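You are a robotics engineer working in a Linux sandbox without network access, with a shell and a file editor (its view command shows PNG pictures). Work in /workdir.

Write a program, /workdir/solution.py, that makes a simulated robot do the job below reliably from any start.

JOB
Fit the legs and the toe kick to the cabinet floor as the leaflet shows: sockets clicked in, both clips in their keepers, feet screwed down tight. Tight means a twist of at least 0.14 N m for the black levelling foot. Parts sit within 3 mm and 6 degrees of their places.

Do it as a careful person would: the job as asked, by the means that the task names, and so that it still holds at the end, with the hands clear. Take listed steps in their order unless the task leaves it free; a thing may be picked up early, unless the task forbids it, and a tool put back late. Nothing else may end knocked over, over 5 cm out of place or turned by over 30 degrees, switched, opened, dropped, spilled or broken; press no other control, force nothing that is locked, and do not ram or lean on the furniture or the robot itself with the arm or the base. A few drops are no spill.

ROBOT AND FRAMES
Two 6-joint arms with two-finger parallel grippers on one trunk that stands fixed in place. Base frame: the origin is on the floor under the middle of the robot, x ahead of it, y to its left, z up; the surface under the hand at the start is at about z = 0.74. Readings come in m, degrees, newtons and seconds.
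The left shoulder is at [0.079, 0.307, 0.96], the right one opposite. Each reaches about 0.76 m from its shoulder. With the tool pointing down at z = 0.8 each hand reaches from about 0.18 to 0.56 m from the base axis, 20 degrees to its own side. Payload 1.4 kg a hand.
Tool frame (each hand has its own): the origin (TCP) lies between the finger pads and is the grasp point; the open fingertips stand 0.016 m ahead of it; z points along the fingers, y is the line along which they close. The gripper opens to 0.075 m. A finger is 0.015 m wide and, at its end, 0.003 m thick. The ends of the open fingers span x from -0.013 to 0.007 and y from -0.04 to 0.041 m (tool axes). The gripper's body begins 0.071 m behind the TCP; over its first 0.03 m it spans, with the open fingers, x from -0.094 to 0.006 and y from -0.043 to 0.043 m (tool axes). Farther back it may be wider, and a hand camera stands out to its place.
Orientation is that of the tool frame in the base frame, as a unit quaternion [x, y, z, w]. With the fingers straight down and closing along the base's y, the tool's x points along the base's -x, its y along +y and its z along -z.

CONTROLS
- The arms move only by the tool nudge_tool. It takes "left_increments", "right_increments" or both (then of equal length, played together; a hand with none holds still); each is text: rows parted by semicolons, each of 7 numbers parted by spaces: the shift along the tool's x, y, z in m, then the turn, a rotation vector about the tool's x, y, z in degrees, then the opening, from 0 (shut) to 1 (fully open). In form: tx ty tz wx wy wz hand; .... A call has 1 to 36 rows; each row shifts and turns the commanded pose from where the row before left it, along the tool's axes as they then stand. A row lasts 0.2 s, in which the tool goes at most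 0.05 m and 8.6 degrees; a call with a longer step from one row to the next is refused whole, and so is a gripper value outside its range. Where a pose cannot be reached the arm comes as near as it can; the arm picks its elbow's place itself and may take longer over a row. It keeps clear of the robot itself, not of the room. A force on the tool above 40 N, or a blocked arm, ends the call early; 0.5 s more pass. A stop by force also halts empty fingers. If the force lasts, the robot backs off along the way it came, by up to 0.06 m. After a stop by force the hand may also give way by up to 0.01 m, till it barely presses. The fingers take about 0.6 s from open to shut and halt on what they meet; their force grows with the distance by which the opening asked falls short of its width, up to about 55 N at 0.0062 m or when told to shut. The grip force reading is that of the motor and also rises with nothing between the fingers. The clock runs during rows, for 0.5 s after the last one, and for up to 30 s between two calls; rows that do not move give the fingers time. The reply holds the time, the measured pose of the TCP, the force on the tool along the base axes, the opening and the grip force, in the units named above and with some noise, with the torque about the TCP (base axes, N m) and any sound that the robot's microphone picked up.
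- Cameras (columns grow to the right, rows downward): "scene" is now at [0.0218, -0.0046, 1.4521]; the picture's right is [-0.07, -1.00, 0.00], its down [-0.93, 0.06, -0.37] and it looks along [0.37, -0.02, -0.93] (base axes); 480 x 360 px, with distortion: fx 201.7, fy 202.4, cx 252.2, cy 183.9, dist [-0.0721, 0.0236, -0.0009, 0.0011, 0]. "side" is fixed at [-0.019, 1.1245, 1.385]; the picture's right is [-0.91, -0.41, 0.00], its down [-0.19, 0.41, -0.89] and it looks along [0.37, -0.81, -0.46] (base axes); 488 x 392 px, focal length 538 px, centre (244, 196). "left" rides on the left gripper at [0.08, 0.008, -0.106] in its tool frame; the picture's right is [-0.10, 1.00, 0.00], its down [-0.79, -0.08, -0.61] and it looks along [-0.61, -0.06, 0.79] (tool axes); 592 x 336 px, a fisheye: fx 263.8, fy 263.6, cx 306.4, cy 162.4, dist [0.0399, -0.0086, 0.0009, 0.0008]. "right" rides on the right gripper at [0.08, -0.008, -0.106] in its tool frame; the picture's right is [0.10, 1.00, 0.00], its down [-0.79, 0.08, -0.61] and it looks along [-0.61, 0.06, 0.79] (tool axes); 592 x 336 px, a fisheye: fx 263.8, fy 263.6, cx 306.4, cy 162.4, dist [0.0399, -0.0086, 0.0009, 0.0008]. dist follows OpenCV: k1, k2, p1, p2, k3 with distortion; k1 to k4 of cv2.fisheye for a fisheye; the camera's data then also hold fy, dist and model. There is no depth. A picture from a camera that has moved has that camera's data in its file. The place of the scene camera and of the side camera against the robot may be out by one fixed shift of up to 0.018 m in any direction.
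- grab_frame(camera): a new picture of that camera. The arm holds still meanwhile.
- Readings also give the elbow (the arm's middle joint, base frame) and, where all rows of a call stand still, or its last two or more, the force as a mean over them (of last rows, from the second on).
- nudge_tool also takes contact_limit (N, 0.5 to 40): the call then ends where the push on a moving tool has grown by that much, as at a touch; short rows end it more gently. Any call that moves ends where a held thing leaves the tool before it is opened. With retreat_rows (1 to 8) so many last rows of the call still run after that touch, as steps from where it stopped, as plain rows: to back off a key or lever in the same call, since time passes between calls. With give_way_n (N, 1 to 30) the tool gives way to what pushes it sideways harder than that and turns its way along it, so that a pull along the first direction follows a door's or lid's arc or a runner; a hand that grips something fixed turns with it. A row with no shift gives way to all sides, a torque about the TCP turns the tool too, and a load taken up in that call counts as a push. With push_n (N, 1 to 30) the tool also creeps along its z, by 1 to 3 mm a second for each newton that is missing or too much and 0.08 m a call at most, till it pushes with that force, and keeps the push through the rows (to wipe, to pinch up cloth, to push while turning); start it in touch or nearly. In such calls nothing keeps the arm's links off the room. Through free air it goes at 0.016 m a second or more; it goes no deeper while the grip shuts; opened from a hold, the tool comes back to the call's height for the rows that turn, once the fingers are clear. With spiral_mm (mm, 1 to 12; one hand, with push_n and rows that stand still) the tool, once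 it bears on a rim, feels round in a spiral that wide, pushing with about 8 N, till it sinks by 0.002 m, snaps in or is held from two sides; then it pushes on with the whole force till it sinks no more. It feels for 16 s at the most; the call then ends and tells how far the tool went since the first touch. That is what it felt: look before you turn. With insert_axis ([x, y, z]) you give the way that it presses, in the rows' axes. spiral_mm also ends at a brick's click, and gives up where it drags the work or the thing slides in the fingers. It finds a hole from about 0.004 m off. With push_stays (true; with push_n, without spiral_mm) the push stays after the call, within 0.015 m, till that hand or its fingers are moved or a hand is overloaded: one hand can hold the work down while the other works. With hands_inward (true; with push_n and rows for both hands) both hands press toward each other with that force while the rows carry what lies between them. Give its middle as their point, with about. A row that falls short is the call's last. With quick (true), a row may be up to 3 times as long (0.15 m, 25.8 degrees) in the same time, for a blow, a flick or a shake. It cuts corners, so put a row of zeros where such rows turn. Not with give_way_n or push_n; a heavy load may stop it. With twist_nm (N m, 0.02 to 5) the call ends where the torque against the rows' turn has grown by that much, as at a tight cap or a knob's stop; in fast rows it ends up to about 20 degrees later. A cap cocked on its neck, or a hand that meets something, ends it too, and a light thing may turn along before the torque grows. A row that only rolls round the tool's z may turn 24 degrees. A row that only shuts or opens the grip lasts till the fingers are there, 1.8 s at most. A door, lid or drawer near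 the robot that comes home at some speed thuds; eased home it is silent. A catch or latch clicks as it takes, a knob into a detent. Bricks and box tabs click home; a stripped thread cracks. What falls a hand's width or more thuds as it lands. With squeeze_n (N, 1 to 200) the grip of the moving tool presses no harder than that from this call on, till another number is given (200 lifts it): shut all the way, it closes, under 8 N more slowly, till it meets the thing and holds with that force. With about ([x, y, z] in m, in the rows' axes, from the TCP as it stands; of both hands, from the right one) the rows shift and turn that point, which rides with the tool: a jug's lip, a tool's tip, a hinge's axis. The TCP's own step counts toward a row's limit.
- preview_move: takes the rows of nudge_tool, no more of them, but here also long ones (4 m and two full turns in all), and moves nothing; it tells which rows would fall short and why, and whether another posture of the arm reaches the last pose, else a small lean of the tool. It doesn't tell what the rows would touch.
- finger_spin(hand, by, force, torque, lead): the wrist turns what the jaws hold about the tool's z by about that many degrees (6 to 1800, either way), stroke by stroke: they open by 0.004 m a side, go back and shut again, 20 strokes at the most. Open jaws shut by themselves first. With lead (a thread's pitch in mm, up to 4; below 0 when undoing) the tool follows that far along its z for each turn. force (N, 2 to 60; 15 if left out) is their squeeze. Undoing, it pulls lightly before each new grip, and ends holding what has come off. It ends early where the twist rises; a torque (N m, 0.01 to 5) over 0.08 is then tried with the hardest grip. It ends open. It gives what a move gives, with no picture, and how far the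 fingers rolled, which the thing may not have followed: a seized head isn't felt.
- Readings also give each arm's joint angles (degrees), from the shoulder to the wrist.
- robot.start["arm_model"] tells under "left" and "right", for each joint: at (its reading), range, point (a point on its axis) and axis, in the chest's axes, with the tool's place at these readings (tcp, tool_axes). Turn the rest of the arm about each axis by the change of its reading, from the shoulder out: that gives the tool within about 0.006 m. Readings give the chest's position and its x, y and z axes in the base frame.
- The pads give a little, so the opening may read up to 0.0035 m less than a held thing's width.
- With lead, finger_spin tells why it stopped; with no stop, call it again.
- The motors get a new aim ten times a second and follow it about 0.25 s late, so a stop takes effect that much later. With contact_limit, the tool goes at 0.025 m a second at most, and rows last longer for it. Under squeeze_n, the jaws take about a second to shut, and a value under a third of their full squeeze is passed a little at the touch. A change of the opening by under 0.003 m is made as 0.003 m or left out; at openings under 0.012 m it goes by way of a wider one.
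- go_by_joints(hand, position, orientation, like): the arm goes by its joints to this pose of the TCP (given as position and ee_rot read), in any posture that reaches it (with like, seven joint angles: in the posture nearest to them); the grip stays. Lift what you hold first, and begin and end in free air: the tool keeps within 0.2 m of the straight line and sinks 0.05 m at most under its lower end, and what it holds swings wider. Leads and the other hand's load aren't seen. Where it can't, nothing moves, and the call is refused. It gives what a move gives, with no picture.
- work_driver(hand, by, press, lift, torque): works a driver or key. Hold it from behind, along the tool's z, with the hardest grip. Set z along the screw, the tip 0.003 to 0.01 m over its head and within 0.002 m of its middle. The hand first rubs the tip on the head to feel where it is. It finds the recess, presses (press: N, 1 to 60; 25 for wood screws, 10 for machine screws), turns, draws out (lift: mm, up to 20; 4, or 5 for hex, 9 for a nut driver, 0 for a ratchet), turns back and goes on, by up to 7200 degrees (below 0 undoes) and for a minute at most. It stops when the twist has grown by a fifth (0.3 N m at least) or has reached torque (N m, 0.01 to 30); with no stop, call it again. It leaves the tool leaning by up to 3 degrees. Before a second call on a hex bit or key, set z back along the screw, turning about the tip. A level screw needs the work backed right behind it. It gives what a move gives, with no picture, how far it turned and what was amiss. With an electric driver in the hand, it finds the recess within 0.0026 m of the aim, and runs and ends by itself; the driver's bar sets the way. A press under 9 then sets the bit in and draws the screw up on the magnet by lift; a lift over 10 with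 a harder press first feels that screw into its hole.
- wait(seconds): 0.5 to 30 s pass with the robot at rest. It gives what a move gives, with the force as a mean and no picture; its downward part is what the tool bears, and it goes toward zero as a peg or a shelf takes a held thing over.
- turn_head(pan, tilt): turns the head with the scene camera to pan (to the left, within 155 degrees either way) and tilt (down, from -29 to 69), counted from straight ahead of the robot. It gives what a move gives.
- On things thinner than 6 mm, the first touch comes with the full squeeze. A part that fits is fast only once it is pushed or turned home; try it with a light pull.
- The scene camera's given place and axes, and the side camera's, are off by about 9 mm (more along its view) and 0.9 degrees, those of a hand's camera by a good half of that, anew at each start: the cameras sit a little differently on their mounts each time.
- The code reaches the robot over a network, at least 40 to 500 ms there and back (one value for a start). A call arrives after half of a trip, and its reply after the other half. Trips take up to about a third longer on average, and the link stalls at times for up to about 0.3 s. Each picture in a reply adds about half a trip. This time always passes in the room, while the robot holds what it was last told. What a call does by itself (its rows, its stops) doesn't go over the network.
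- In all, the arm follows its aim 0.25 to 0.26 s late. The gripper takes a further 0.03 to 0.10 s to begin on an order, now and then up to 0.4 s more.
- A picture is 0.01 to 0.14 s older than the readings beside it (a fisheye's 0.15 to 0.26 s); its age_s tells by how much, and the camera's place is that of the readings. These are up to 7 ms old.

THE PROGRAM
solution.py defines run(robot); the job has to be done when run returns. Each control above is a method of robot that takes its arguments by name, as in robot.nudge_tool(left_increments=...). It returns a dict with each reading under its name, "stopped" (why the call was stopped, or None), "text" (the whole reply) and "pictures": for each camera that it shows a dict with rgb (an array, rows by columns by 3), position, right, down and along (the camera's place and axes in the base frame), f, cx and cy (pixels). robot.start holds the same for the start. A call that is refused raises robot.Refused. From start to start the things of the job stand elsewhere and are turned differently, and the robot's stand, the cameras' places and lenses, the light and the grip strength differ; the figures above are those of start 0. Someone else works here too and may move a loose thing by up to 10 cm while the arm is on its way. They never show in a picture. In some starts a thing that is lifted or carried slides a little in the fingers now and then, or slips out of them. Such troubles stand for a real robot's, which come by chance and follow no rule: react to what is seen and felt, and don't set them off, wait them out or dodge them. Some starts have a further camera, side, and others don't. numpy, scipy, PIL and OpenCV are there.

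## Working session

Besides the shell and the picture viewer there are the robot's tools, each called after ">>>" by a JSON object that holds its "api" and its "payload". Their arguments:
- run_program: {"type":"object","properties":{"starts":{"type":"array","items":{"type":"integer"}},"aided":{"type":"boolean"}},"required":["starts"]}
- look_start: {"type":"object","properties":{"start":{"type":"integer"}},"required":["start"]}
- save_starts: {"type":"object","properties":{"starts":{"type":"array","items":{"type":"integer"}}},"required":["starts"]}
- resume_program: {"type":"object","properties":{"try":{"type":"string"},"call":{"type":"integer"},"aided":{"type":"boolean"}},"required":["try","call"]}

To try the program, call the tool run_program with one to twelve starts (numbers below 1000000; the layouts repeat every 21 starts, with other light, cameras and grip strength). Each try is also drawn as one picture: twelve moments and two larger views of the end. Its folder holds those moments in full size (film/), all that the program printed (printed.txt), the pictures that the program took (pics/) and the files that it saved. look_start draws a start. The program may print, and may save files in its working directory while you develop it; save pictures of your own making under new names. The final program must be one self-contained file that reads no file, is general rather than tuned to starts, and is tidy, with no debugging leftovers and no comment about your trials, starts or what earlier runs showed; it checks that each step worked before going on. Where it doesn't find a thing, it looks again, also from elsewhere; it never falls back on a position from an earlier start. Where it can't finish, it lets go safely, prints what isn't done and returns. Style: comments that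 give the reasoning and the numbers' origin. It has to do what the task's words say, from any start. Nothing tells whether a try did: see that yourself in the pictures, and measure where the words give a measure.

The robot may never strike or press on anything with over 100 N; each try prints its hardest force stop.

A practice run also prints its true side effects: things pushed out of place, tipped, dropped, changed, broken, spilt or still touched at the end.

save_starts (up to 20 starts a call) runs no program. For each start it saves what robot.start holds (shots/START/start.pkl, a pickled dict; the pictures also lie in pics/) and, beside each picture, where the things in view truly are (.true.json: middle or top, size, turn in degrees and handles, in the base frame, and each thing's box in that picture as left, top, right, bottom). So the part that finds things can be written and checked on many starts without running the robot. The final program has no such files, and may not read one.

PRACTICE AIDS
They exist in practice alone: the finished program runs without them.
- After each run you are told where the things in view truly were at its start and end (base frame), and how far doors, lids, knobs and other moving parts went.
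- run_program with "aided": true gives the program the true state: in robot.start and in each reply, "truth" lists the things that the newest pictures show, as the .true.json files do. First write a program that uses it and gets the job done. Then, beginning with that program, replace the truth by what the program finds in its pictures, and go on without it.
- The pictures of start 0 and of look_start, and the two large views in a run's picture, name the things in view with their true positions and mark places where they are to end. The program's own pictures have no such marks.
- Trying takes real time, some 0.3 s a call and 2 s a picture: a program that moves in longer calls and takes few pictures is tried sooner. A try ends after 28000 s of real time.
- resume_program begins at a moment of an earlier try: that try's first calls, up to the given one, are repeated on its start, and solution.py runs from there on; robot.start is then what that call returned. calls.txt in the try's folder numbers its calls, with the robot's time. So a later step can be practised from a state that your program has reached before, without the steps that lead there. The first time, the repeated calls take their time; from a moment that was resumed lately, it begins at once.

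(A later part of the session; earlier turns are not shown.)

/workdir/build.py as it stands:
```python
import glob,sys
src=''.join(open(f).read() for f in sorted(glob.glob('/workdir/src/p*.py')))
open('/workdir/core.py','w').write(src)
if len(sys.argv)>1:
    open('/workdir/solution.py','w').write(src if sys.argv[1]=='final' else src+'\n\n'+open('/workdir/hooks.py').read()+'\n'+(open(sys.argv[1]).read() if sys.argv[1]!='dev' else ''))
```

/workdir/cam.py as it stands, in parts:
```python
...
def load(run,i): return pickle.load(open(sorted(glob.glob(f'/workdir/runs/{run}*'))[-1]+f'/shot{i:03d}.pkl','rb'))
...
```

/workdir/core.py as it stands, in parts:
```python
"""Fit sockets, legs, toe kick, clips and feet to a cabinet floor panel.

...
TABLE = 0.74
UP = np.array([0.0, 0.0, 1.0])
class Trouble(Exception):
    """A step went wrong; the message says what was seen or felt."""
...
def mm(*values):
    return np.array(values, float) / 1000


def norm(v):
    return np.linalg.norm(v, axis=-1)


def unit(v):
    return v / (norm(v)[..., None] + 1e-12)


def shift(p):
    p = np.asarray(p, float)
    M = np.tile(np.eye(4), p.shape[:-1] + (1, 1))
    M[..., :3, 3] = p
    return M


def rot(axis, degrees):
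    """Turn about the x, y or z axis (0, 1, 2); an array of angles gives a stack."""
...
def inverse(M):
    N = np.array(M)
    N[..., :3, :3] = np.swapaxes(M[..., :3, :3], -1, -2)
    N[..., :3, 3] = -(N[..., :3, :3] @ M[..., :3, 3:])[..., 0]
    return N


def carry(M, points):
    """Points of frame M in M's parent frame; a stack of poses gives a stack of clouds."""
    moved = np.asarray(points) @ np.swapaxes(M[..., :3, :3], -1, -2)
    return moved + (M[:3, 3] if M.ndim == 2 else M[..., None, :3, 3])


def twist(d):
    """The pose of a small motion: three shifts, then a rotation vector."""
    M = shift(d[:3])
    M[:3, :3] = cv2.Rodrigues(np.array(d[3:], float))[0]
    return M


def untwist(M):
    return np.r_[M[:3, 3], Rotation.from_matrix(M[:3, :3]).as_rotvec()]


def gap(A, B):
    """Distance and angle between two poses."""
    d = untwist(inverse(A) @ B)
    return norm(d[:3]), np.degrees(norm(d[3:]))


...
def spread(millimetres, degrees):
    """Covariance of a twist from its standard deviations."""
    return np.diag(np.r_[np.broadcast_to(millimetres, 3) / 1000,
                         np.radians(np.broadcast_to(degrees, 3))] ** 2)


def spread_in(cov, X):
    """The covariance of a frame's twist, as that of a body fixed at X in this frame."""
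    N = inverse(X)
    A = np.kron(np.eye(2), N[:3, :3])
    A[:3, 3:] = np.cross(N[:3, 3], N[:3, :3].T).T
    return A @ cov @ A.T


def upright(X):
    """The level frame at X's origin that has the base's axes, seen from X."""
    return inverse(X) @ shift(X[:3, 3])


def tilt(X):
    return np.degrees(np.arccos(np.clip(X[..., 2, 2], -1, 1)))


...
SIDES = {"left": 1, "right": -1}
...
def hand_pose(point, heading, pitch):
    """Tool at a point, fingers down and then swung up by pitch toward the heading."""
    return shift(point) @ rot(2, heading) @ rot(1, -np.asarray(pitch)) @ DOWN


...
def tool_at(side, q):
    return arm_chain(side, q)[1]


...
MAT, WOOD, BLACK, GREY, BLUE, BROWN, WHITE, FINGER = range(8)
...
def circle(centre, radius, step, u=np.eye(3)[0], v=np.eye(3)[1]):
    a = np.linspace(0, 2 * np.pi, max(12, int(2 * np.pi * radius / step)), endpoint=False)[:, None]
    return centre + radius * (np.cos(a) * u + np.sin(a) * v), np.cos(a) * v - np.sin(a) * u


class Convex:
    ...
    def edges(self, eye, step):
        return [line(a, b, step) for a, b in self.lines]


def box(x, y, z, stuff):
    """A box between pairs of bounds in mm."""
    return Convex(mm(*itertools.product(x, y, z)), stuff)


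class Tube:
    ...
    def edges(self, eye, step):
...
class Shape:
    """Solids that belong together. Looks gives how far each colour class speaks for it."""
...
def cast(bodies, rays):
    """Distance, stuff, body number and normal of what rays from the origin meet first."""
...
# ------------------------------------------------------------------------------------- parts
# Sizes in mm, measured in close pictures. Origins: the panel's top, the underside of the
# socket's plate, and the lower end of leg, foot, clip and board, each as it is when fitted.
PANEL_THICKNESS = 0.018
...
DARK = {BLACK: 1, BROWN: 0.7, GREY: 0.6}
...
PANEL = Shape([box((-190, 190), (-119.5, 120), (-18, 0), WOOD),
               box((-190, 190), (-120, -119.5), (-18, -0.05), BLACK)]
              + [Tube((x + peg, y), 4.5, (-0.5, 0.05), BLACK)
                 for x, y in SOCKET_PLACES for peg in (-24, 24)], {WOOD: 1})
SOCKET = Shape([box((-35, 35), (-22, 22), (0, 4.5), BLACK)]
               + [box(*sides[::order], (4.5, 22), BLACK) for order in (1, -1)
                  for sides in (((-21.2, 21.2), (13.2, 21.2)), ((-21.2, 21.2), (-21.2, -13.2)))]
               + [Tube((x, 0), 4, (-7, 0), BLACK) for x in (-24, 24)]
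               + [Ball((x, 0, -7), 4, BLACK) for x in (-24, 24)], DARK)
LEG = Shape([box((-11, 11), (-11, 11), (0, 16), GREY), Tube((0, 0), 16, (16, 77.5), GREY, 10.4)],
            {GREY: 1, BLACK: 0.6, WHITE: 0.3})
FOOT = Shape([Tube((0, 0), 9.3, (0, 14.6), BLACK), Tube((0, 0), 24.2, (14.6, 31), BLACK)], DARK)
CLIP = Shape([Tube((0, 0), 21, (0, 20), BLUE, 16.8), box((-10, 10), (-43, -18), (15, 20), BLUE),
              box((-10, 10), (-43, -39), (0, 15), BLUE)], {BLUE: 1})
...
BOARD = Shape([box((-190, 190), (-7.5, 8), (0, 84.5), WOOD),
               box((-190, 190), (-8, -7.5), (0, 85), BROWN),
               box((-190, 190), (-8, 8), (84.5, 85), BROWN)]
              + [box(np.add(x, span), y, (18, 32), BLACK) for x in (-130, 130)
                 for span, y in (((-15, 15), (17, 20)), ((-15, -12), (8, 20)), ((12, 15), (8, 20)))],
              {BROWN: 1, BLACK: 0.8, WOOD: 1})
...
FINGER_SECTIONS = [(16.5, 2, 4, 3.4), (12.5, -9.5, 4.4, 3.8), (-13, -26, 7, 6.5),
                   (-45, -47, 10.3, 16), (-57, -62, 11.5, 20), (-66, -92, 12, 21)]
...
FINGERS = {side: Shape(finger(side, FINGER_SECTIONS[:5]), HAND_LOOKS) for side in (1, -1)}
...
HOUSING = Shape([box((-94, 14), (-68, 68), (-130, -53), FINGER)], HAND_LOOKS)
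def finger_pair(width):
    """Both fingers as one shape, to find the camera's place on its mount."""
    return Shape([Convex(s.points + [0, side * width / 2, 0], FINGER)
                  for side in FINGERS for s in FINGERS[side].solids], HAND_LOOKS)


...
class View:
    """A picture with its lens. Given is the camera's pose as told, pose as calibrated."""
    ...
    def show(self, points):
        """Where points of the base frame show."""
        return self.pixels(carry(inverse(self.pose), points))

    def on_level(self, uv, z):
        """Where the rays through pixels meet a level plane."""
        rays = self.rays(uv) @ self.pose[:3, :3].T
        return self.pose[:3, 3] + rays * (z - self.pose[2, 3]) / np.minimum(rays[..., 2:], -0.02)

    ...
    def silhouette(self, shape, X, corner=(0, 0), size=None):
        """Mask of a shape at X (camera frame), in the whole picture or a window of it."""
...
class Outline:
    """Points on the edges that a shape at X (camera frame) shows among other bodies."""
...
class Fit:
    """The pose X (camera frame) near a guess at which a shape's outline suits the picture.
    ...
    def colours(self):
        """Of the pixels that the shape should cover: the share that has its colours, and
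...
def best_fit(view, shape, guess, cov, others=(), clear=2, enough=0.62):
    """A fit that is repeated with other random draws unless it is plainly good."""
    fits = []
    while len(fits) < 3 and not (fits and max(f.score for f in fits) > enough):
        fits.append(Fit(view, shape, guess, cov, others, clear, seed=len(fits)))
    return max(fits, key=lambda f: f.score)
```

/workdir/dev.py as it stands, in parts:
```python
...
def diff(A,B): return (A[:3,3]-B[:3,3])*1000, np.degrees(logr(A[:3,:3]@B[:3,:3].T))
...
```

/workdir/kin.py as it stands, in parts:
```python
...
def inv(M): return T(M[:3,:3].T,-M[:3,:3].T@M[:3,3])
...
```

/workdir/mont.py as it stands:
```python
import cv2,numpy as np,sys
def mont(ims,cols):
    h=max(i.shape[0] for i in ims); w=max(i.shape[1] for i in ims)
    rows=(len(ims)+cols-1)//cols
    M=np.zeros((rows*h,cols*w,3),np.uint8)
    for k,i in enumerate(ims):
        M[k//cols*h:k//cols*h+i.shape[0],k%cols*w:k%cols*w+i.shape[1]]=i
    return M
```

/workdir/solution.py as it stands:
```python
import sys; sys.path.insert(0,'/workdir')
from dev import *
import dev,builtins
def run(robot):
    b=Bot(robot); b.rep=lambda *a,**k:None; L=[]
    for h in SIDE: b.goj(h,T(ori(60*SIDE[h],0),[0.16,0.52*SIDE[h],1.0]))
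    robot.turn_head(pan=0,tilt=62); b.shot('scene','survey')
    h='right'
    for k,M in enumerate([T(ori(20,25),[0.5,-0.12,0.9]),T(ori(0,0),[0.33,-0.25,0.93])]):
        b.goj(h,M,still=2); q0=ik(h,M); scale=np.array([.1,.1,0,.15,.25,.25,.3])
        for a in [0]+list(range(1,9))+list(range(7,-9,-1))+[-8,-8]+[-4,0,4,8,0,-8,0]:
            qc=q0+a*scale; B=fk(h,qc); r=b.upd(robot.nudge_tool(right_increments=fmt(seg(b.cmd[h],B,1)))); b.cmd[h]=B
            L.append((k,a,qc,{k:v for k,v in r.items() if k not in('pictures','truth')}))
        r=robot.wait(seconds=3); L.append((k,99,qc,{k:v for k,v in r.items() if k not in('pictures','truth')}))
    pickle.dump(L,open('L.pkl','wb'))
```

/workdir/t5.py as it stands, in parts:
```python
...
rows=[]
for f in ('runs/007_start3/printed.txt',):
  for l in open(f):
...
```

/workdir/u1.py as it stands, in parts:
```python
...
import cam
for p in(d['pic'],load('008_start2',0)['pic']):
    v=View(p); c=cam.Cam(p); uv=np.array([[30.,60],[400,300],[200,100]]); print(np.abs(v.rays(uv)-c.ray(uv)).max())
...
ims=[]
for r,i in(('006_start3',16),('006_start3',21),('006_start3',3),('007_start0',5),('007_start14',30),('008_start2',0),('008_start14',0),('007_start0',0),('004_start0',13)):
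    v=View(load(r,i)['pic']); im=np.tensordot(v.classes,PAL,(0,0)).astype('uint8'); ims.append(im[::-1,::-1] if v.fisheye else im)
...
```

View /workdir/tmp/a.png

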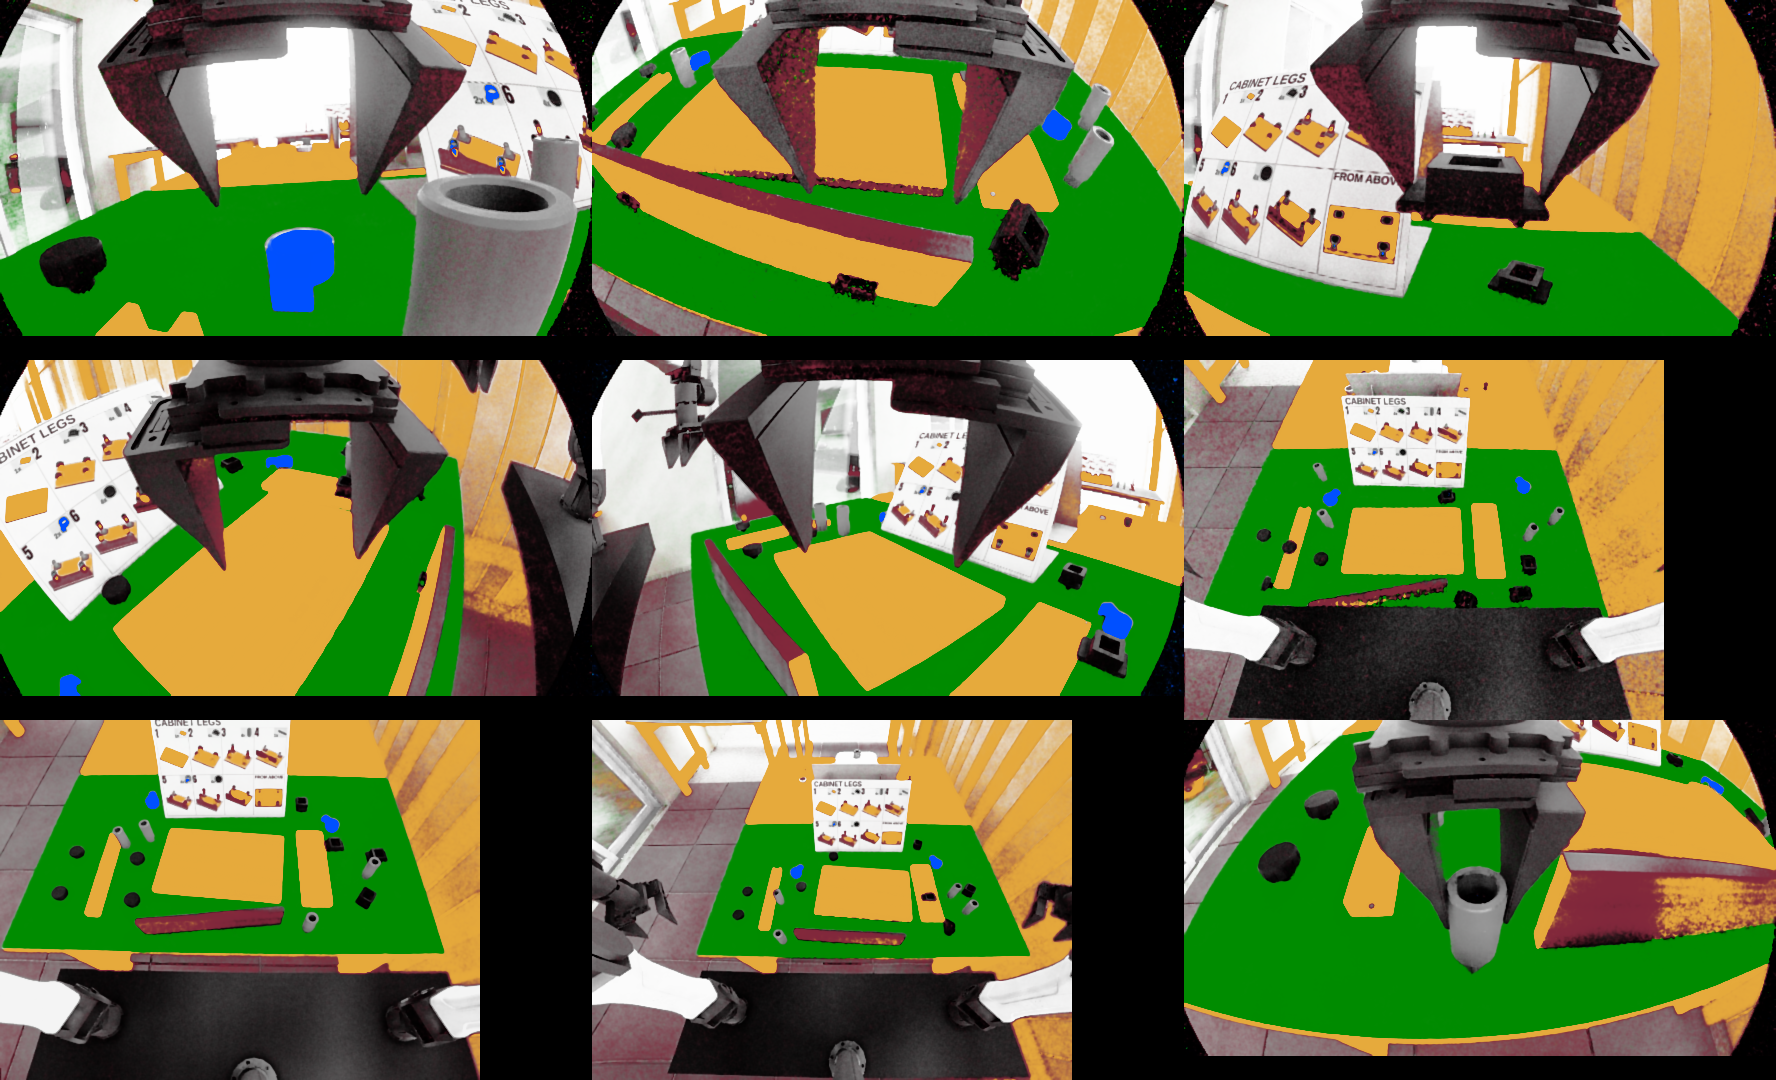

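```bash
cd /workdir/src && cat > p4_kinds.py <<'E'


# ------------------------------------------------------------------------------------ grasps

# The middle of the pads' last 16 mm, in the tool frame: this point goes on the part.
PAD = mm(-2, 0, 8)
FULL_OPENING = 0.075


def grid(x, y, z, step):
    """Points that fill a box (mm)."""
    axes = [np.linspace(a, b, int(np.ceil(abs(b - a) / step)) + 1) for a, b in (x, y, z)]
    return mm(*itertools.product(*axes))


def finger_points():
    """Points on a finger's outside, closer together toward the tip."""
    sections = np.array(FINGER_SECTIONS)[::-1]
    rings = []
    for z in (16.5, 12.5, 7, 0, -9, -20, -32, -45, -57, -66):
        back, front, thick = (np.interp(z, sections[:, 0], sections[:, k]) for k in (1, 2, 3))
        rings.append(grid((back, front), (0, thick), (z, z), 7 if z > -10 else 22))
    return np.vstack(rings)


FINGER_POINTS = finger_points()
# Housing, wrist motors, and the camera (a 24 mm cube, on either side) with its stalk.
BODY_POINTS = np.vstack([grid((-94, 12), (-46, 46), (-101, -68), 36),
                         grid((-80, -8), (-36, 36), (-195, -125), 36),
                         grid((-120, -120), (-30, 30), (-195, -140), 60),
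                         grid((30, 60), (0, 0), (-110, -110), 15),
                         carry(shift(mm(80, 0, -106)) @ rot(1, -37.5),
                               grid((-12, 12), (-20, 20), (-24, 0), 24))])


def hand_points(opening):
    one = FINGER_POINTS + [0, opening / 2, 0]
    return np.vstack([one, one * [1, -1, 1], BODY_POINTS])


class Kind:
    """A kind of part: how it can lie and how it can be held.

    Order: how many turns about its z leave it the same (24 stands for round).
    Rests: (turn from upright, period of its heading, how unusual it is).
    Pinches: (heading of the closing line, point between the pads in mm, width in mm, cost);
    those that cost more than 1 are too weak for fitting and serve to bring a part nearer.
    """

    def __init__(self, name, shape, count, order, rests, pinches):
        self.name, self.shape, self.count = name, shape, count
        self.alike = rot(2, np.arange(order) * 360 / order)
        self.rests = [(shift(-carry(R, shape.points)[:, 2].min() * UP) @ R, period, unusual)
                      for R, period, unusual in rests]
        self.points = np.vstack([run[0] for solid in shape.solids
                                 for run in solid.edges(UP, max(0.008, shape.radius / 12))])
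        hulls = [ConvexHull(solid.points).equations for solid in shape.solids]
        grasps, widths, costs = [], [], []
        for (heading, point, width, cost), flip in itertools.product(pinches, (0, 180)):
            # Every way round the closing line on which the hand itself is clear of the part.
            ring = hand_pose(mm(*point), heading + flip - 90, np.arange(-180, 180, 7.5)) @ shift(-PAD)
            cloud = carry(ring, hand_points(width / 1000 + 0.004))
            inside = [(cloud @ h[:, :3].T + h[:, 3]).max(-1).min(-1) < 0.0007 for h in hulls]
            for grasp in ring[~np.any(inside, 0)]:
                grasps.append(grasp)
                widths.append(width / 1000)
                costs.append(cost)
        self.grasps, self.widths, self.costs = np.array(grasps), np.array(widths), np.array(costs)

    def poses(self, step, usual_only=False):
        """Its resting poses on a level at the origin, each with how unusual it is."""
        return [(rot(2, heading) @ R, unusual) for R, period, unusual in self.rests
                for heading in np.arange(0, period, step) if not (usual_only and unusual)]


LEVEL = np.eye(4)
# A socket balances on its pegs or leans on them and the plate's edge, by 31 degrees.
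SOCKETS = Kind("socket", SOCKET, 4, 2,
               [(LEVEL, 180, 0), (rot(0, 31), 360, 0.02), (rot(0, 92), 360, 0.08), (rot(0, 180), 180, 0.08)],
               [(0, (0, 0, 15.5), 42.4, 0), (90, (0, 0, 15.5), 42.4, 0.3)]
               + [(0, (0, y, 16), 42.4, 3) for y in (-14, 14)]
               + [(90, (x, 0, 16), 42.4, 3) for x in (-14, 14)])
LEGS = Kind("leg", LEG, 4, 4,
            [(LEVEL, 90, 0), (rot(0, 180), 90, 0.08)]
            + [(rot(0, 90) @ rot(2, roll), 360, 0.08) for roll in (0, 30, 60)],
            [(heading, (0, 0, 56), 32, 0) for heading in range(0, 180, 15)])
# A foot stands on its stud, or leans on stud and rim by 45 degrees.
FEET = Kind("foot", FOOT, 4, 24,
            [(LEVEL, 1, 0), (rot(0, 45), 360, 0.02), (rot(0, 90), 360, 0.08), (rot(0, 180), 1, 0.04)],
            [(heading, (0, 0, 23), 48.4, 0) for heading in range(0, 180, 15)])
CLIPS = Kind("clip", CLIP, 2, 1,
             [(LEVEL, 360, 0), (rot(0, 180), 360, 0.08)]
             + [(rot(1, 90 * side) @ rot(2, 15 * side), 360, 0.08) for side in (1, -1)],
             [(heading, (0, 0, 12.5), 42, abs(heading) / 60) for heading in range(-45, 46, 15)]
             + [(0, (0, -36, 13), 20, 2)])
BOARDS = Kind("toe kick", BOARD, 1, 1,
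              [(LEVEL, 360, 0), (rot(0, 90), 360, 0.15), (rot(0, -102), 360, 0.15)],
              [(90, (x, 0, 60), 16, abs(x) / 40) for x in (-30, -15, 0, 15, 30)])
SMALL_KINDS = (SOCKETS, LEGS, FEET, CLIPS)


class Thing:
    """A part. X is its pose in its holder: the base (None), a hand or the panel."""

    def __init__(self, kind, X, cov, seen_from):
        self.kind, self.X, self.cov, self.holder = kind, X, cov, None
        self.seen_from = seen_from

    @property
    def pose(self):
        return self.X if self.holder is None else self.holder.pose @ self.X

    @property
    def middle(self):
        return carry(self.pose, self.kind.shape.middle)

    def put(self, pose):
        self.X = pose if self.holder is None else inverse(self.holder.pose) @ pose

    def hand_to(self, holder):
        pose, self.holder = self.pose, holder
        self.put(pose)
E
cat > p5_world.py <<'E'


# ------------------------------------------------------------------------------- calibration

class Calibration:
    """A Kalman filter over all that is off: for each arm its joints' fixed errors, their
    errors that come and go with the posture, and the camera's mount; the head camera's mount;
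    and the panel's pose. It also stands for the panel as the holder of fitted parts."""

    FIXED = {"left": slice(0, 6), "right": slice(18, 24)}
    PASSING = {"left": slice(6, 12), "right": slice(24, 30)}
    MOUNT = {"left": slice(12, 18), "right": slice(30, 36), "scene": slice(36, 42)}
    PLACE = slice(42, 48)
    # Degrees. The task gives 2 to 6 at the fingertips; nearly all of it sits in the wrist.
    FIXED_SPREAD = np.array([0.6, 0.6, 0.6, 3, 3, 3])
    PASSING_SPREAD = np.array([0.1, 0.2, 0.2, 0.25, 0.25, 0.25])

    def __init__(self):
        self.x, self.P, self.panel = np.zeros(48), np.zeros((48, 48)), None
        self.last_joints = {}
        for name in SIDES:
            self.restart(self.FIXED[name], np.diag(self.FIXED_SPREAD ** 2))
            self.restart(self.PASSING[name], np.diag(self.PASSING_SPREAD ** 2))
            self.restart(self.MOUNT[name], spread((3, 3, 6), 0.4))
        self.restart(self.MOUNT["scene"], spread((7, 7, 12), 0.8))

    def restart(self, part, cov):
        self.x[part] = self.P[part] = self.P[:, part] = 0
        self.P[part, part] = cov

    def set_panel(self, X):
        self.panel = X
        self.restart(self.PLACE, spread((20, 20, 1), (0.1, 0.1, 3)))

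    def loosen_panel(self, millimetres, degrees):
        self.P[self.PLACE, self.PLACE] += spread((millimetres, millimetres, 0), (0, 0, degrees))

    @property
    def pose(self):
        return self.panel @ twist(self.x[self.PLACE])

    def offsets(self, name, x=None):
        x = self.x if x is None else x
        return x[self.FIXED[name]] + x[self.PASSING[name]]

    def correction(self, name, q, x=None):
        """What turns a pose as read into the true one."""
        read, true = tool_at(SIDES[name], [q, q + self.offsets(name, x)])
        return true @ inverse(read)

    def mounted(self, view, x=None):
        return view.given @ twist((self.x if x is None else x)[self.MOUNT[view.name]])

    def camera(self, view, x=None):
        if view.name not in SIDES:
            return self.mounted(view, x)
        return self.correction(view.name, view.joints, x) @ self.mounted(view, x)

    def panel_in(self, view, x):
        return inverse(self.camera(view, x)) @ self.panel @ twist(x[self.PLACE])

    def tool_in(self, view, x=None):
        return inverse(self.mounted(view, x)) @ view.tool

    def moved(self, name, q):
        """The passing errors are forgotten over some 30 degrees of travel."""
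        keep = np.exp(-0.02 - norm(q - self.last_joints.get(name, q)) / 30)
        part = self.PASSING[name]
        self.last_joints[name] = q
        self.x[part] *= keep
        self.P[part] *= keep
        self.P[:, part] *= keep
        self.P[part, part] += (1 - keep ** 2) * np.diag(self.PASSING_SPREAD ** 2)

    def linear(self, predict, view, x):
        X, H = predict(view, x), np.zeros((6, 48))
        parts = [table[view.name] for table in (self.FIXED, self.PASSING, self.MOUNT)
                 if view.name in table]
        for k in np.r_[(*parts, self.PLACE)]:
            D = inverse(X) @ predict(view, x + 1e-6 * np.eye(48)[k])
            H[:, k] = D[[0, 1, 2, 2, 0, 1], [3, 3, 3, 1, 2, 0]] / 1e-6
        return X, H

    def expect(self, predict, view):
        """The pose in the camera that predict gives, and its covariance."""
        X, H = self.linear(predict, view, self.x)
        return X, H @ self.P @ H.T

    def learn(self, predict, view, fit):
        # Neighbouring edge points share their errors, hence half the information and a floor.
        noise = np.linalg.inv(fit.info / 2 + np.eye(6)) + spread_in(spread(0.15, 0.04), fit.X)
        x = self.x
        for _ in range(3):
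            X, H = self.linear(predict, view, x)
            gain = self.P @ H.T @ np.linalg.inv(H @ self.P @ H.T + noise)
            before, x = x, self.x + gain @ (untwist(inverse(X) @ fit.X) + H @ (x - self.x))
            if np.abs(H @ (x - before)).max() < 0.005:
                break
        rest = np.eye(48) - gain @ H
        self.x, self.P = x, rest @ self.P @ rest.T + gain @ noise @ gain.T
        view.pose = self.camera(view)


# ------------------------------------------------------------------------------- height maps
# Seen from above, in cells of 2 mm; rows run along x.

CELL, MAP_CORNER, MAP_SHAPE = 0.002, np.array([-0.1, -0.85]), (575, 850)
MAP_XY = MAP_CORNER + CELL * np.stack(np.indices(MAP_SHAPE), -1)
# The slab that carries the arms; it can overhang the table.
PLATFORM = Shape([box((-70, 170), (-420, 420), (830, 895), BLACK)], DARK)


def cells(points):
    k = ((points[..., :2] - MAP_CORNER) / CELL + 0.5).astype(np.int32)
    return np.clip(k[..., 0], 0, MAP_SHAPE[0] - 1), np.clip(k[..., 1], 0, MAP_SHAPE[1] - 1)


def disc(radius):
    return cv2.getStructuringElement(cv2.MORPH_ELLIPSE, (2 * radius + 1,) * 2)


def largest(mask):
    _, labels, stats, _ = cv2.connectedComponentsWithStats(mask.astype(np.uint8))
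    return labels == 1 + stats[1:, cv2.CC_STAT_AREA].argmax() if len(stats) > 1 else labels > 0


def filled(mask):
    """The convex hull of a mask."""
    out = np.zeros(mask.shape, np.uint8)
    if mask.any():
        cv2.fillConvexPoly(out, cv2.convexHull(cv2.findNonZero(mask.astype(np.uint8))), 1)
    return out > 0


def stamp(heights, shape, X):
    """Raise a height map to the tops of a shape's solids."""
    for solid in shape.solids:
        points = carry(X, solid.points)
        hull = cv2.convexHull(np.stack(cells(points)[::-1], -1))
        x, y, w, h = cv2.boundingRect(hull)
        patch = cv2.fillConvexPoly(np.zeros((h, w), np.float32), hull - np.int32([x, y]),
                                   float(points[:, 2].max()))
        np.maximum(heights[y:y + h, x:x + w], patch, out=heights[y:y + h, x:x + w])


class Obstacles:
    """A height map, widened by each of some clearances."""

    CLEARANCES = (0.002, 0.004, 0.008, 0.014, 0.022)

    def __init__(self, heights):
        self.maps = []
        for step in np.diff((0,) + self.CLEARANCES):
            heights = cv2.dilate(heights, disc(round(step / CELL)))
            self.maps.append(heights)

    def level(self, points, margin):
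        """How many of the clearances each cloud keeps while it stays a margin above the map."""
        rows, columns = cells(points)
        flat, z = rows * MAP_SHAPE[1] + columns, points[..., 2] - margin
        level, alive = np.zeros(len(points), int), np.arange(len(points))
        for heights in self.maps:
            alive = alive[(z[alive] > heights.ravel()[flat[alive]]).all(-1)]
            level[alive] += 1
        return level


# ------------------------------------------------------------------------------------- scene

class Scene:
    """What is known of the table, and the ways to learn it from pictures."""

    def __init__(self, robot):
        self.robot, self.calibration = robot, Calibration()
        self.arms, self.things, self.mats = {}, [], {}
        self.mat = self.fixed = None

    @property
    def panel(self):
        return self.calibration.pose

    def loose(self, kind=None):
        return [t for t in self.things if t.holder is None and kind in (None, t.kind)]

    def missing(self):
        return [k for k in (*SMALL_KINDS, BOARDS) if sum(t.kind is k for t in self.things) < k.count]

    def heights(self, without=()):
        heights = self.fixed.copy()
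        stamp(heights, PANEL, self.panel)
        for thing in self.things:
            if thing not in without and thing.holder in (None, self.calibration):
                stamp(heights, thing.kind.shape, thing.pose)
        return heights

    def support(self, point):
        """Height of the level on which a thing at this point would rest."""
        x, y, _ = np.abs(carry(inverse(self.panel), point))
        return TABLE + PANEL_THICKNESS * (x < 0.19 and y < 0.12)

    def picture(self, name):
        view = View(self.robot.grab_frame(camera=name)["pictures"][name], self.mats.get(name))
        view.name, self.mats[name] = name, view.mat
        if name in SIDES:
            arm = self.arms[name]
            view.joints, view.tool, view.width = arm.joints, arm.read_pose, arm.width
            self.calibration.moved(name, arm.joints)
        view.pose = self.calibration.camera(view)
        return view

    def bodies(self, view, without=(), hand=True):
        """All that is known to stand in a picture, posed in its camera's frame."""
        posed = [(PLATFORM, LEVEL)] + [(t.kind.shape, t.pose) for t in self.things if t not in without]
        if self.calibration.panel is not None and PANEL not in without:
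            posed.append((PANEL, self.panel))
        posed = [(shape, inverse(view.pose) @ X) for shape, X in posed]
        if view.name in SIDES:
            tool = self.calibration.tool_in(view)
            posed.append((HOUSING, tool))
            posed += [(FINGERS[s], tool @ shift([0, s * view.width / 2, 0])) for s in FINGERS if hand]
        return [(shape, X) for shape, X in posed if carry(X, shape.middle)[2] > -shape.radius]

    # -- calibrating

    def see_fingers(self, view):
        """The fingers' place in the picture tells how the camera sits on its mount."""
        X, cov = self.calibration.expect(self.calibration.tool_in, view)
        fit = best_fit(view, finger_pair(view.width), X, cov + spread(0.3, 0.1), [(HOUSING, X)], 10)
        if fit.quality > 0.45:
            self.calibration.learn(self.calibration.tool_in, view, fit)

    def fit_panel(self, view, slack=(0.3, 0.05)):
        X, cov = self.calibration.expect(self.calibration.panel_in, view)
        cov = 1.5 * cov + spread((slack[0], slack[0], 0.3), (0.05, 0.05, slack[1]))
        return best_fit(view, PANEL, X, cov, self.bodies(view, [PANEL]), 5, enough=0.55)

    def see_panel(self, view):
        """Calibrate on the panel, allowing for a shove if it is not where it was."""
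        for slack in ((0.3, 0.05), (4, 1.5)):
            fit = self.fit_panel(view, slack)
            if fit.outline.weight.sum() < 40:
                return False
            if fit.quality > 0.45 and fit.score > 0.4:
                if slack[0] > 1:
                    self.calibration.loosen_panel(*slack)
                self.calibration.learn(self.calibration.panel_in, view, fit)
                return True
        return False

    # -- the whole table, from the head

    def from_above(self, view, layer, z):
        """A layer of the picture as a map of the level z; what the platform hides is empty."""
        layer = layer * (1 - cv2.dilate(view.silhouette(PLATFORM, inverse(view.pose)), disc(2)))
        uv = view.show(np.dstack([MAP_XY, np.full(MAP_SHAPE, z)])).astype(np.float32)
        return cv2.remap(layer.astype(np.float32), uv, None, cv2.INTER_LINEAR)

    def map_mat(self, view):
        """The mat, and the leaflet: the large white area that reaches into it from behind."""
        green = self.from_above(view, view.classes[MAT], TABLE) > 0.5
        mat = filled(largest(cv2.morphologyEx(green.astype(np.uint8), cv2.MORPH_OPEN, disc(4))))
        white = (self.from_above(view, view.classes[WHITE], TABLE) > 0.5) & mat & (MAP_XY[..., 0] > 0.4)
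        self.leaflet = filled(largest(cv2.morphologyEx(white.astype(np.uint8), cv2.MORPH_CLOSE, disc(3))))
        self.mat = cv2.erode(mat.astype(np.uint8), disc(5)) > cv2.dilate(self.leaflet.astype(np.uint8), disc(3))

    def find_panel(self, view):
        """The best match of a wooden rectangle, then the way round that suits its holes."""
        wood = self.from_above(view, view.classes[WOOD], TABLE + PANEL_THICKNESS) * self.mat
        wood, matches = wood[::2, ::2].astype(np.float32), []
        for heading in range(0, 180, 3):
            x, y, _ = np.abs(carry(rot(2, -heading), grid((-240, 240), (-240, 240), (0, 0), 4))).T
            outside = np.maximum(x - 0.19, y - 0.12).reshape(121, 121)
            match = cv2.filter2D(wood, -1, np.float32(np.where(outside < 0, 1, -1.0 * (outside < 0.016))))
            matches.append((match.max(), heading, np.unravel_index(match.argmax(), match.shape)))
        _, heading, cell = max(matches)
        X = shift([*MAP_XY[::2, ::2][cell], TABLE + PANEL_THICKNESS]) @ rot(2, heading)
        fits = []
        for half in (0, 180):
            guess = inverse(view.pose) @ X @ rot(2, half)
            fits.append(best_fit(view, PANEL, guess, spread((4, 4, 8), (0.7, 0.7, 1.5)),
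                                 self.bodies(view, [PANEL, *self.loose()])))
        fit = max(fits, key=lambda f: f.quality)
        if fit.quality < 0.35:
            raise Trouble("the panel is not to be seen")
        self.calibration.set_panel(view.pose @ fit.guess)
        self.calibration.learn(self.calibration.panel_in, view, fit)
        view.panel_fit = fit

    def map_fixtures(self, view):
        """Heights of what never moves: the table, the wooden holders, leaflet and platform."""
        self.fixed = np.full(MAP_SHAPE, TABLE, np.float32)
        wood = view.classes[WOOD] * (1 - self.covered(view, self.bodies(view, self.loose(SOCKETS)
                                                                       + self.loose(FEET)), 3))
        wood = ((self.from_above(view, wood, TABLE + 0.012) > 0.5) & self.mat).astype(np.uint8)
        wood = cv2.morphologyEx(cv2.morphologyEx(wood, cv2.MORPH_OPEN, disc(3)), cv2.MORPH_CLOSE, disc(13))
        # The sockets' rack is broad and 14 mm high, the feet's channel narrow and 19 mm.
        rack = cv2.dilate(cv2.morphologyEx(wood, cv2.MORPH_OPEN, disc(14)), disc(8))
        self.fixed += wood * np.where(rack, 0.014, 0.019)
        # The leaflet leans back by about 35 degrees and is 0.25 m high.
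        behind = np.cumsum(cv2.dilate(self.leaflet.astype(np.uint8), disc(2)), 0) * CELL
        behind = np.where(behind > 0, np.cumsum(behind > 0, 0) * CELL, 0)
        self.fixed += np.where(behind > 0, np.minimum(0.02 + 1.7 * behind, 0.3), 0)
        stamp(self.fixed, PLATFORM, LEVEL)

    # -- single things

    def covered(self, view, bodies, pixels):
        mask = np.zeros(view.rgb.shape[:2], np.uint8)
        for shape, X in bodies:
            mask |= view.silhouette(shape, X)
        return cv2.dilate(mask, disc(pixels))

    def see(self, view, thing, slack, least=0.42):
        """Measure a thing near its known pose. True if the picture bears it out."""
        guess = inverse(view.pose) @ thing.pose
        cov = thing.cov + slack
        fit = best_fit(view, thing.kind.shape, guess, cov, self.bodies(view, [thing]), 3)
        if fit.score < least or fit.support < 15 or fit.colours()[0] < 0.6:
            return False
        thing.put(view.pose @ fit.X)
        thing.cov = cov - cov @ np.linalg.solve(fit.info / 3 @ cov + np.eye(6), fit.info / 3 @ cov)
        thing.seen_from = norm(fit.X[:3, 3])
        return True

    def in_view(self, view, thing):
        """The share of a thing that nothing known hides and that lies inside the picture."""
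        points = carry(inverse(view.pose) @ thing.pose, thing.kind.points)
        clear = cast(self.bodies(view, [thing]), unit(points))[0] > norm(points) - 0.003
        return (clear & view.inside(view.pixels(points)) & (points[:, 2] > 0)).mean()

    def resting_slack(self, thing, millimetres, degrees):
        """Doubt about a resting thing: mostly in its place and heading."""
        return spread_in(spread((millimetres, millimetres, 1.5), (1, 1, degrees)),
                         inverse(upright(thing.pose)))

    def review(self, view, near=0.42):
        """Measure again the loose things in plain view, forget those that are not there, and
        find those that are missing."""
        for thing in sorted(self.loose(), key=lambda t: norm(t.middle - view.pose[:3, 3])):
            distance = norm(thing.middle - view.pose[:3, 3])
            if thing.kind is BOARDS or distance > near or self.in_view(view, thing) < 0.8:
                continue
            # From the head a thing's kind and rest are only a guess.
            if thing.seen_from > 0.6 or not self.see(view, thing, self.resting_slack(thing, 2.5, 3)):
                self.things.remove(thing)
        self.find(view, SMALL_KINDS, near)

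    def find(self, view, kinds, near):
        """Explain the blobs of these kinds' colours that no known thing accounts for."""
        uv = np.stack(np.meshgrid(*(np.arange(0, n, 4.0) + 1.5 for n in view.size)), -1)
        ground = view.on_level(uv, TABLE + 0.015)
        distance = norm(ground - view.pose[:3, 3])
        allowed = cv2.resize(np.uint8(self.mat[cells(ground)] & view.inside(uv, 0) & (distance < near + 0.15)),
                             None, fx=4, fy=4, interpolation=cv2.INTER_NEAREST)
        allowed = allowed[:view.size[1], :view.size[0]] > self.covered(view, self.bodies(view, [PANEL]), 2)
        tried = np.zeros_like(allowed)
        likeness = np.max([view.likeness(k.shape) for k in kinds], 0)
        for _ in range(24):
            mask = cv2.morphologyEx(np.uint8((likeness > 0.5) & allowed & ~tried), cv2.MORPH_OPEN,
                                    disc(2 if view.fisheye else 1))
            blob = largest(mask)
            if not blob.any():
                return
            centre = np.argwhere(blob).mean(0)[::-1]
            reach = norm(view.on_level(centre, TABLE + 0.02) - view.pose[:3, 3])
            # The smallest part, a clip on its side, shows some 900 square mm.
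            small = blob.sum() * (reach / view.focal[0]) ** 2 < 4e-4
            thing = None if small or reach > near else self.explain(view, blob, allowed, kinds)
            if thing is None:
                tried |= blob
                continue
            self.add(thing)
            allowed &= self.covered(view, [(thing.kind.shape, inverse(view.pose) @ thing.pose)], 2) == 0
            if kinds == (BOARDS,):
                return

    def add(self, thing):
        """Two things cannot share a place; and one too many means that another has gone."""
        for old in self.loose():
            if norm(old.middle - thing.middle) < (0.06 if old.seen_from > 0.6 > thing.seen_from
                                                  and old.kind is thing.kind else 0.025):
                self.things.remove(old)
        self.things.append(thing)

    def explain(self, view, blob, allowed, kinds):
        """The kind and resting pose that best explain a blob, or a part of it."""
        x, y, w, h = cv2.boundingRect(np.uint8(blob))
        centre, to_camera = np.argwhere(blob).mean(0)[::-1], inverse(view.pose)
        floor = self.support(view.on_level(centre, TABLE + 0.03))
        others, fits = self.bodies(view), []
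        for kind in kinds:
            shape, likeness = kind.shape, view.likeness(kind.shape)
            if (likeness[blob] > 0.7).mean() < 0.15:
                continue
            pixels = view.focal[0] / norm(view.on_level(centre, floor + 0.04) - view.pose[:3, 3])
            half = int(1.25 * shape.radius * pixels) + 2
            votes = np.pad((2 * likeness - 1) * allowed, half).astype(np.float32)
            window, matches = votes[y:y + h + 2 * half, x:x + w + 2 * half], []
            for R, unusual in kind.poses(3 if kind is BOARDS else 15):
                middle = carry(R, shape.middle)

                def pose_at(uv):
                    return shift(view.on_level(uv, floor + middle[2]) - middle) @ R

                template = view.silhouette(shape, to_camera @ pose_at(centre), centre - half, (2 * half + 1,) * 2)
                match = cv2.matchTemplate(window, np.float32(template), cv2.TM_CCORR)
                _, most, _, at = cv2.minMaxLoc(match)
                matches.append((most / blob.sum() - unusual, unusual, pose_at(np.add(at, (x, y)) * 1.0)))
            chosen = []
            for value, unusual, X in sorted(matches, key=lambda m: -m[0]):
                if len(chosen) < 4 and all(min(gap(X @ S, Y)[1] for S in kind.alike) > 22 for Y in chosen):
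                    chosen.append(X)
                    fits.append((value, unusual, kind, X))
        best = None
        for value, unusual, kind, X in sorted(fits, key=lambda f: -f[0])[:7]:
            turn = 2 if kind is BOARDS else 7
            cov = spread_in(spread((3, 3, 4), (3, 3, turn)), inverse(upright(X) @ shift(kind.shape.middle)))
            fit = Fit(view, kind.shape, to_camera @ X, cov, others, 3)
            share, _ = fit.colours()
            mask = view.silhouette(kind.shape, fit.X) * allowed
            value = ((2 * view.likeness(kind.shape) - 1) * mask).sum() / blob.sum()
            value = 0.7 * value + fit.score + 0.5 * share - unusual
            if fit.score > 0.35 and share > 0.65 and fit.support > 8 and (best is None or value > best[0]):
                cov = cov - cov @ np.linalg.solve(fit.info / 3 @ cov + np.eye(6), fit.info / 3 @ cov)
                best = value, Thing(kind, view.pose @ fit.X, cov, norm(fit.X[:3, 3]))
        return best and best[1]
E
cd /workdir && python3 build.py && cat > ut.py <<'E'
import json,glob,pickle,time
from core import *
from cam import load
from mont import mont
np.set_printoptions(precision=1,suppress=True,linewidth=200)
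def truth(st):
    T_={}
    for f in glob.glob(f'/workdir/shots/{st%21}/pics/*.true.json'):
        for t in json.load(open(f))['things']: T_[(t['name'],tuple(t['centre']))]=t
    return list(T_.values())
def kname(n): return [k for k in('socket','foot','clip','board','panel','leg') if k in n][0].replace('board','toe kick')
def yaw(X): return np.degrees(np.arctan2(X[1,0],X[0,0]))
def report(things,tr):
    out=[]
    for t in things:
        u=min(tr,key=lambda u:norm(u['centre']-t.middle)); per=360/len(t.kind.alike); dy=(yaw(t.pose)-u['yaw']+per/2)%per-per/2
        out.append('%s%s %s y%.0f t%.0f/%d d%.2f'%(t.kind.name,'' if kname(u['name'])==t.kind.name else '!='+kname(u['name']),np.round((t.middle-u['centre'])*1000).astype(int),dy if per>20 else 0,tilt(t.pose),u['tilt'],t.seen_from))
    return '; '.join(out)
def draw(v,bodies,s=2,crop=None):
    im=cv2.resize((255*(v.rgb[:,:,::-1]/255.)**0.7).astype('uint8'),None,fx=s,fy=s,interpolation=cv2.INTER_CUBIC)
    for i,(sh,X) in enumerate(bodies):
        for p in Outline(v,sh,X,bodies[:i]+bodies[i+1:],1).uv: cv2.circle(im,tuple(int(a) for a in np.round((p+.5)*s-.5)),0,(0,0,255),-1)
    return np.ascontiguousarray(im[::-1,::-1] if v.fisheye else im)
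class Fake:
    def grab_frame(s,camera): return {'pictures':{camera:s.pic}}
E
cat > u2.py <<'E'
from ut import *
print([(k.name,len(k.grasps),len(k.points)) for k in (*SMALL_KINDS,BOARDS)],len(hand_points(0.05)))
ims=[]
for run,st in(('008_start2',2),('008_start14',14),('007_start0',0),('007_start3',3)):
    f=Fake(); f.pic=load(run,0)['pic']; S=Scene(f); t0=time.time(); v=S.picture('scene'); S.map_mat(v); S.find_panel(v); t1=time.time()
    tr=truth(st); print(st,'panel',S.panel[:3,3]*1000,yaw(S.panel),[ (t['centre'],t['yaw']) for t in tr if 'panel' in t['name']],v.panel_fit.quality)
    S.find(v,(BOARDS,),2); t2=time.time(); S.find(v,SMALL_KINDS,2); t3=time.time(); S.map_fixtures(v)
    print(len(S.things),report(S.things,tr),'time',t1-t0,t2-t1,t3-t2)
    ims+=[draw(v,S.bodies(v))[:520],cv2.applyColorMap(np.clip((S.heights()-0.74)*2500,0,255).astype('uint8')[::-1,::-1],cv2.COLORMAP_JET)[:520]]
cv2.imwrite('tmp/a.png',mont(ims,2))
E
time OMP_NUM_THREADS=1 python3 u2.py
```

```text
[('socket', 424, 260), ('leg', 1152, 72), ('foot', 1152, 62), ('clip', 582, 98), ('toe kick', 196, 404)] 246
2 panel [426.  147.9 758. ] -90.02655817433663 [([0.414, 0.094, 0.749], 90.0)] 0.6178886070266749
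7 clip [14 13 -1] y3 t0/0 d0.99; leg [13 13  0] y8 t1/0 d0.93; foot [17  9  2] y0 t44/0 d0.86; foot [20 14 -5] y0 t46/0 d0.93; leg [ 39  31 -25] y26 t91/0 d1.06; foot [18 11  1] y0 t45/0 d1.00; foot [13 11  1] y0 t45/45 d0.90 time 0.9372198581695557 4.405325174331665 2.3231985569000244
14 panel [536.8  91.6 758.1] 84.62564101340907 [([0.525, 0.102, 0.749], 85.0)] 0.87058698725397
15 toe kick!=socket [ 0 59 -8] y-94 t91/3 d0.90; leg [ 13 -15  -7] y8 t1/0 d0.92; socket [  7 -10   0] y-1 t1/0 d0.86; leg [  9 -10   0] y40 t2/0 d0.77; leg [ 14 -10  -1] y3 t1/0 d1.00; leg [ 16 -10   0] y7 t1/0 d0.98; socket [  9 -12   0] y1 t2/3 d0.93; clip [ 10 -12  -1] y3 t1/0 d1.00; foot [ 16 -13   1] y0 t44/0 d0.85; foot [11 -6  2] y0 t44/0 d0.98; foot [12 -6  1] y0 t45/0 d0.93; clip [ 13 -13   2] y-2 t0/0 d1.10; socket [  4 -10   4] y3 t1/0 d0.95; foot [13 -6  2] y0 t45/0 d1.04; foot!=socket [ 17 -12   1] y0 t45/0 d1.04 time 0.7538630962371826 2.4703118801116943 4.0104687213897705
0 panel [500.5 -78.6 758.1] -95.01260661530489 [([0.513, -0.071, 0.749], -95.0)] 0.876839173162761
15 toe kick [-10  -6  -2] y-0 t1/0 d0.76; socket [-15  -6   1] y-0 t1/0 d0.99; foot!=socket [-17  -3   2] y0 t44/31 d0.86; leg [-12  -8  -3] y5 t1/0 d0.94; clip [-11  -9   0] y1 t0/0 d0.94; leg [-8 -5 -1] y-39 t1/0 d0.79; leg [-15 -10  -2] y-3 t3/0 d0.95; clip [-14  -7  -1] y1 t0/0 d1.04; leg [-8 -8  0] y39 t0/0 d0.87; foot!=socket [-15  -7  -1] y0 t44/0 d0.89; foot [-6 -8 -3] y0 t0/0 d0.97; foot [ -5 -11   1] y0 t45/0 d0.89; foot [-11  -9   2] y0 t45/0 d0.87; foot [ -8 -11   1] y0 t45/0 d0.93; foot!=socket [-21   0   0] y0 t45/0 d1.07 time 0.8047611713409424 2.8364362716674805 3.32653546333313
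3 panel [446.9  37.2 758. ] -89.54310750223226 [([0.46, 0.04, 0.749], -90.0)] 0.8810276910172408
15 toe kick [-11  -5   1] y1 t1/0 d0.75; leg [-10  -1  -1] y29 t1/0 d0.93; socket [-10  -4   0] y2 t32/31 d0.78; clip [-12  -1   1] y-2 t0/0 d0.91; leg [-7 -3 -1] y14 t1/0 d0.86; leg [-11  -1  -1] y18 t1/0 d0.97; foot [-19  -2   3] y0 t44/0 d0.81; foot!=socket [-17   7   4] y0 t90/0 d0.85; foot [-12  -8   2] y0 t45/0 d0.84; foot!=socket [-11   3  -5] y0 t1/0 d0.93; clip [-17  -1  -1] y2 t1/0 d1.01; foot [-15  -6   1] y0 t45/0 d0.97; leg [-11   0  -1] y19 t1/0 d0.95; foot!=socket [-15   3  -1] y0 t1/0 d1.02; foot [-15  -2   0] y0 t45/0 d1.03 time 0.7801148891448975 3.4300291538238525 3.5128889083862305
real	0m31.505s
user	0m31.006s
sys	0m0.456s
```

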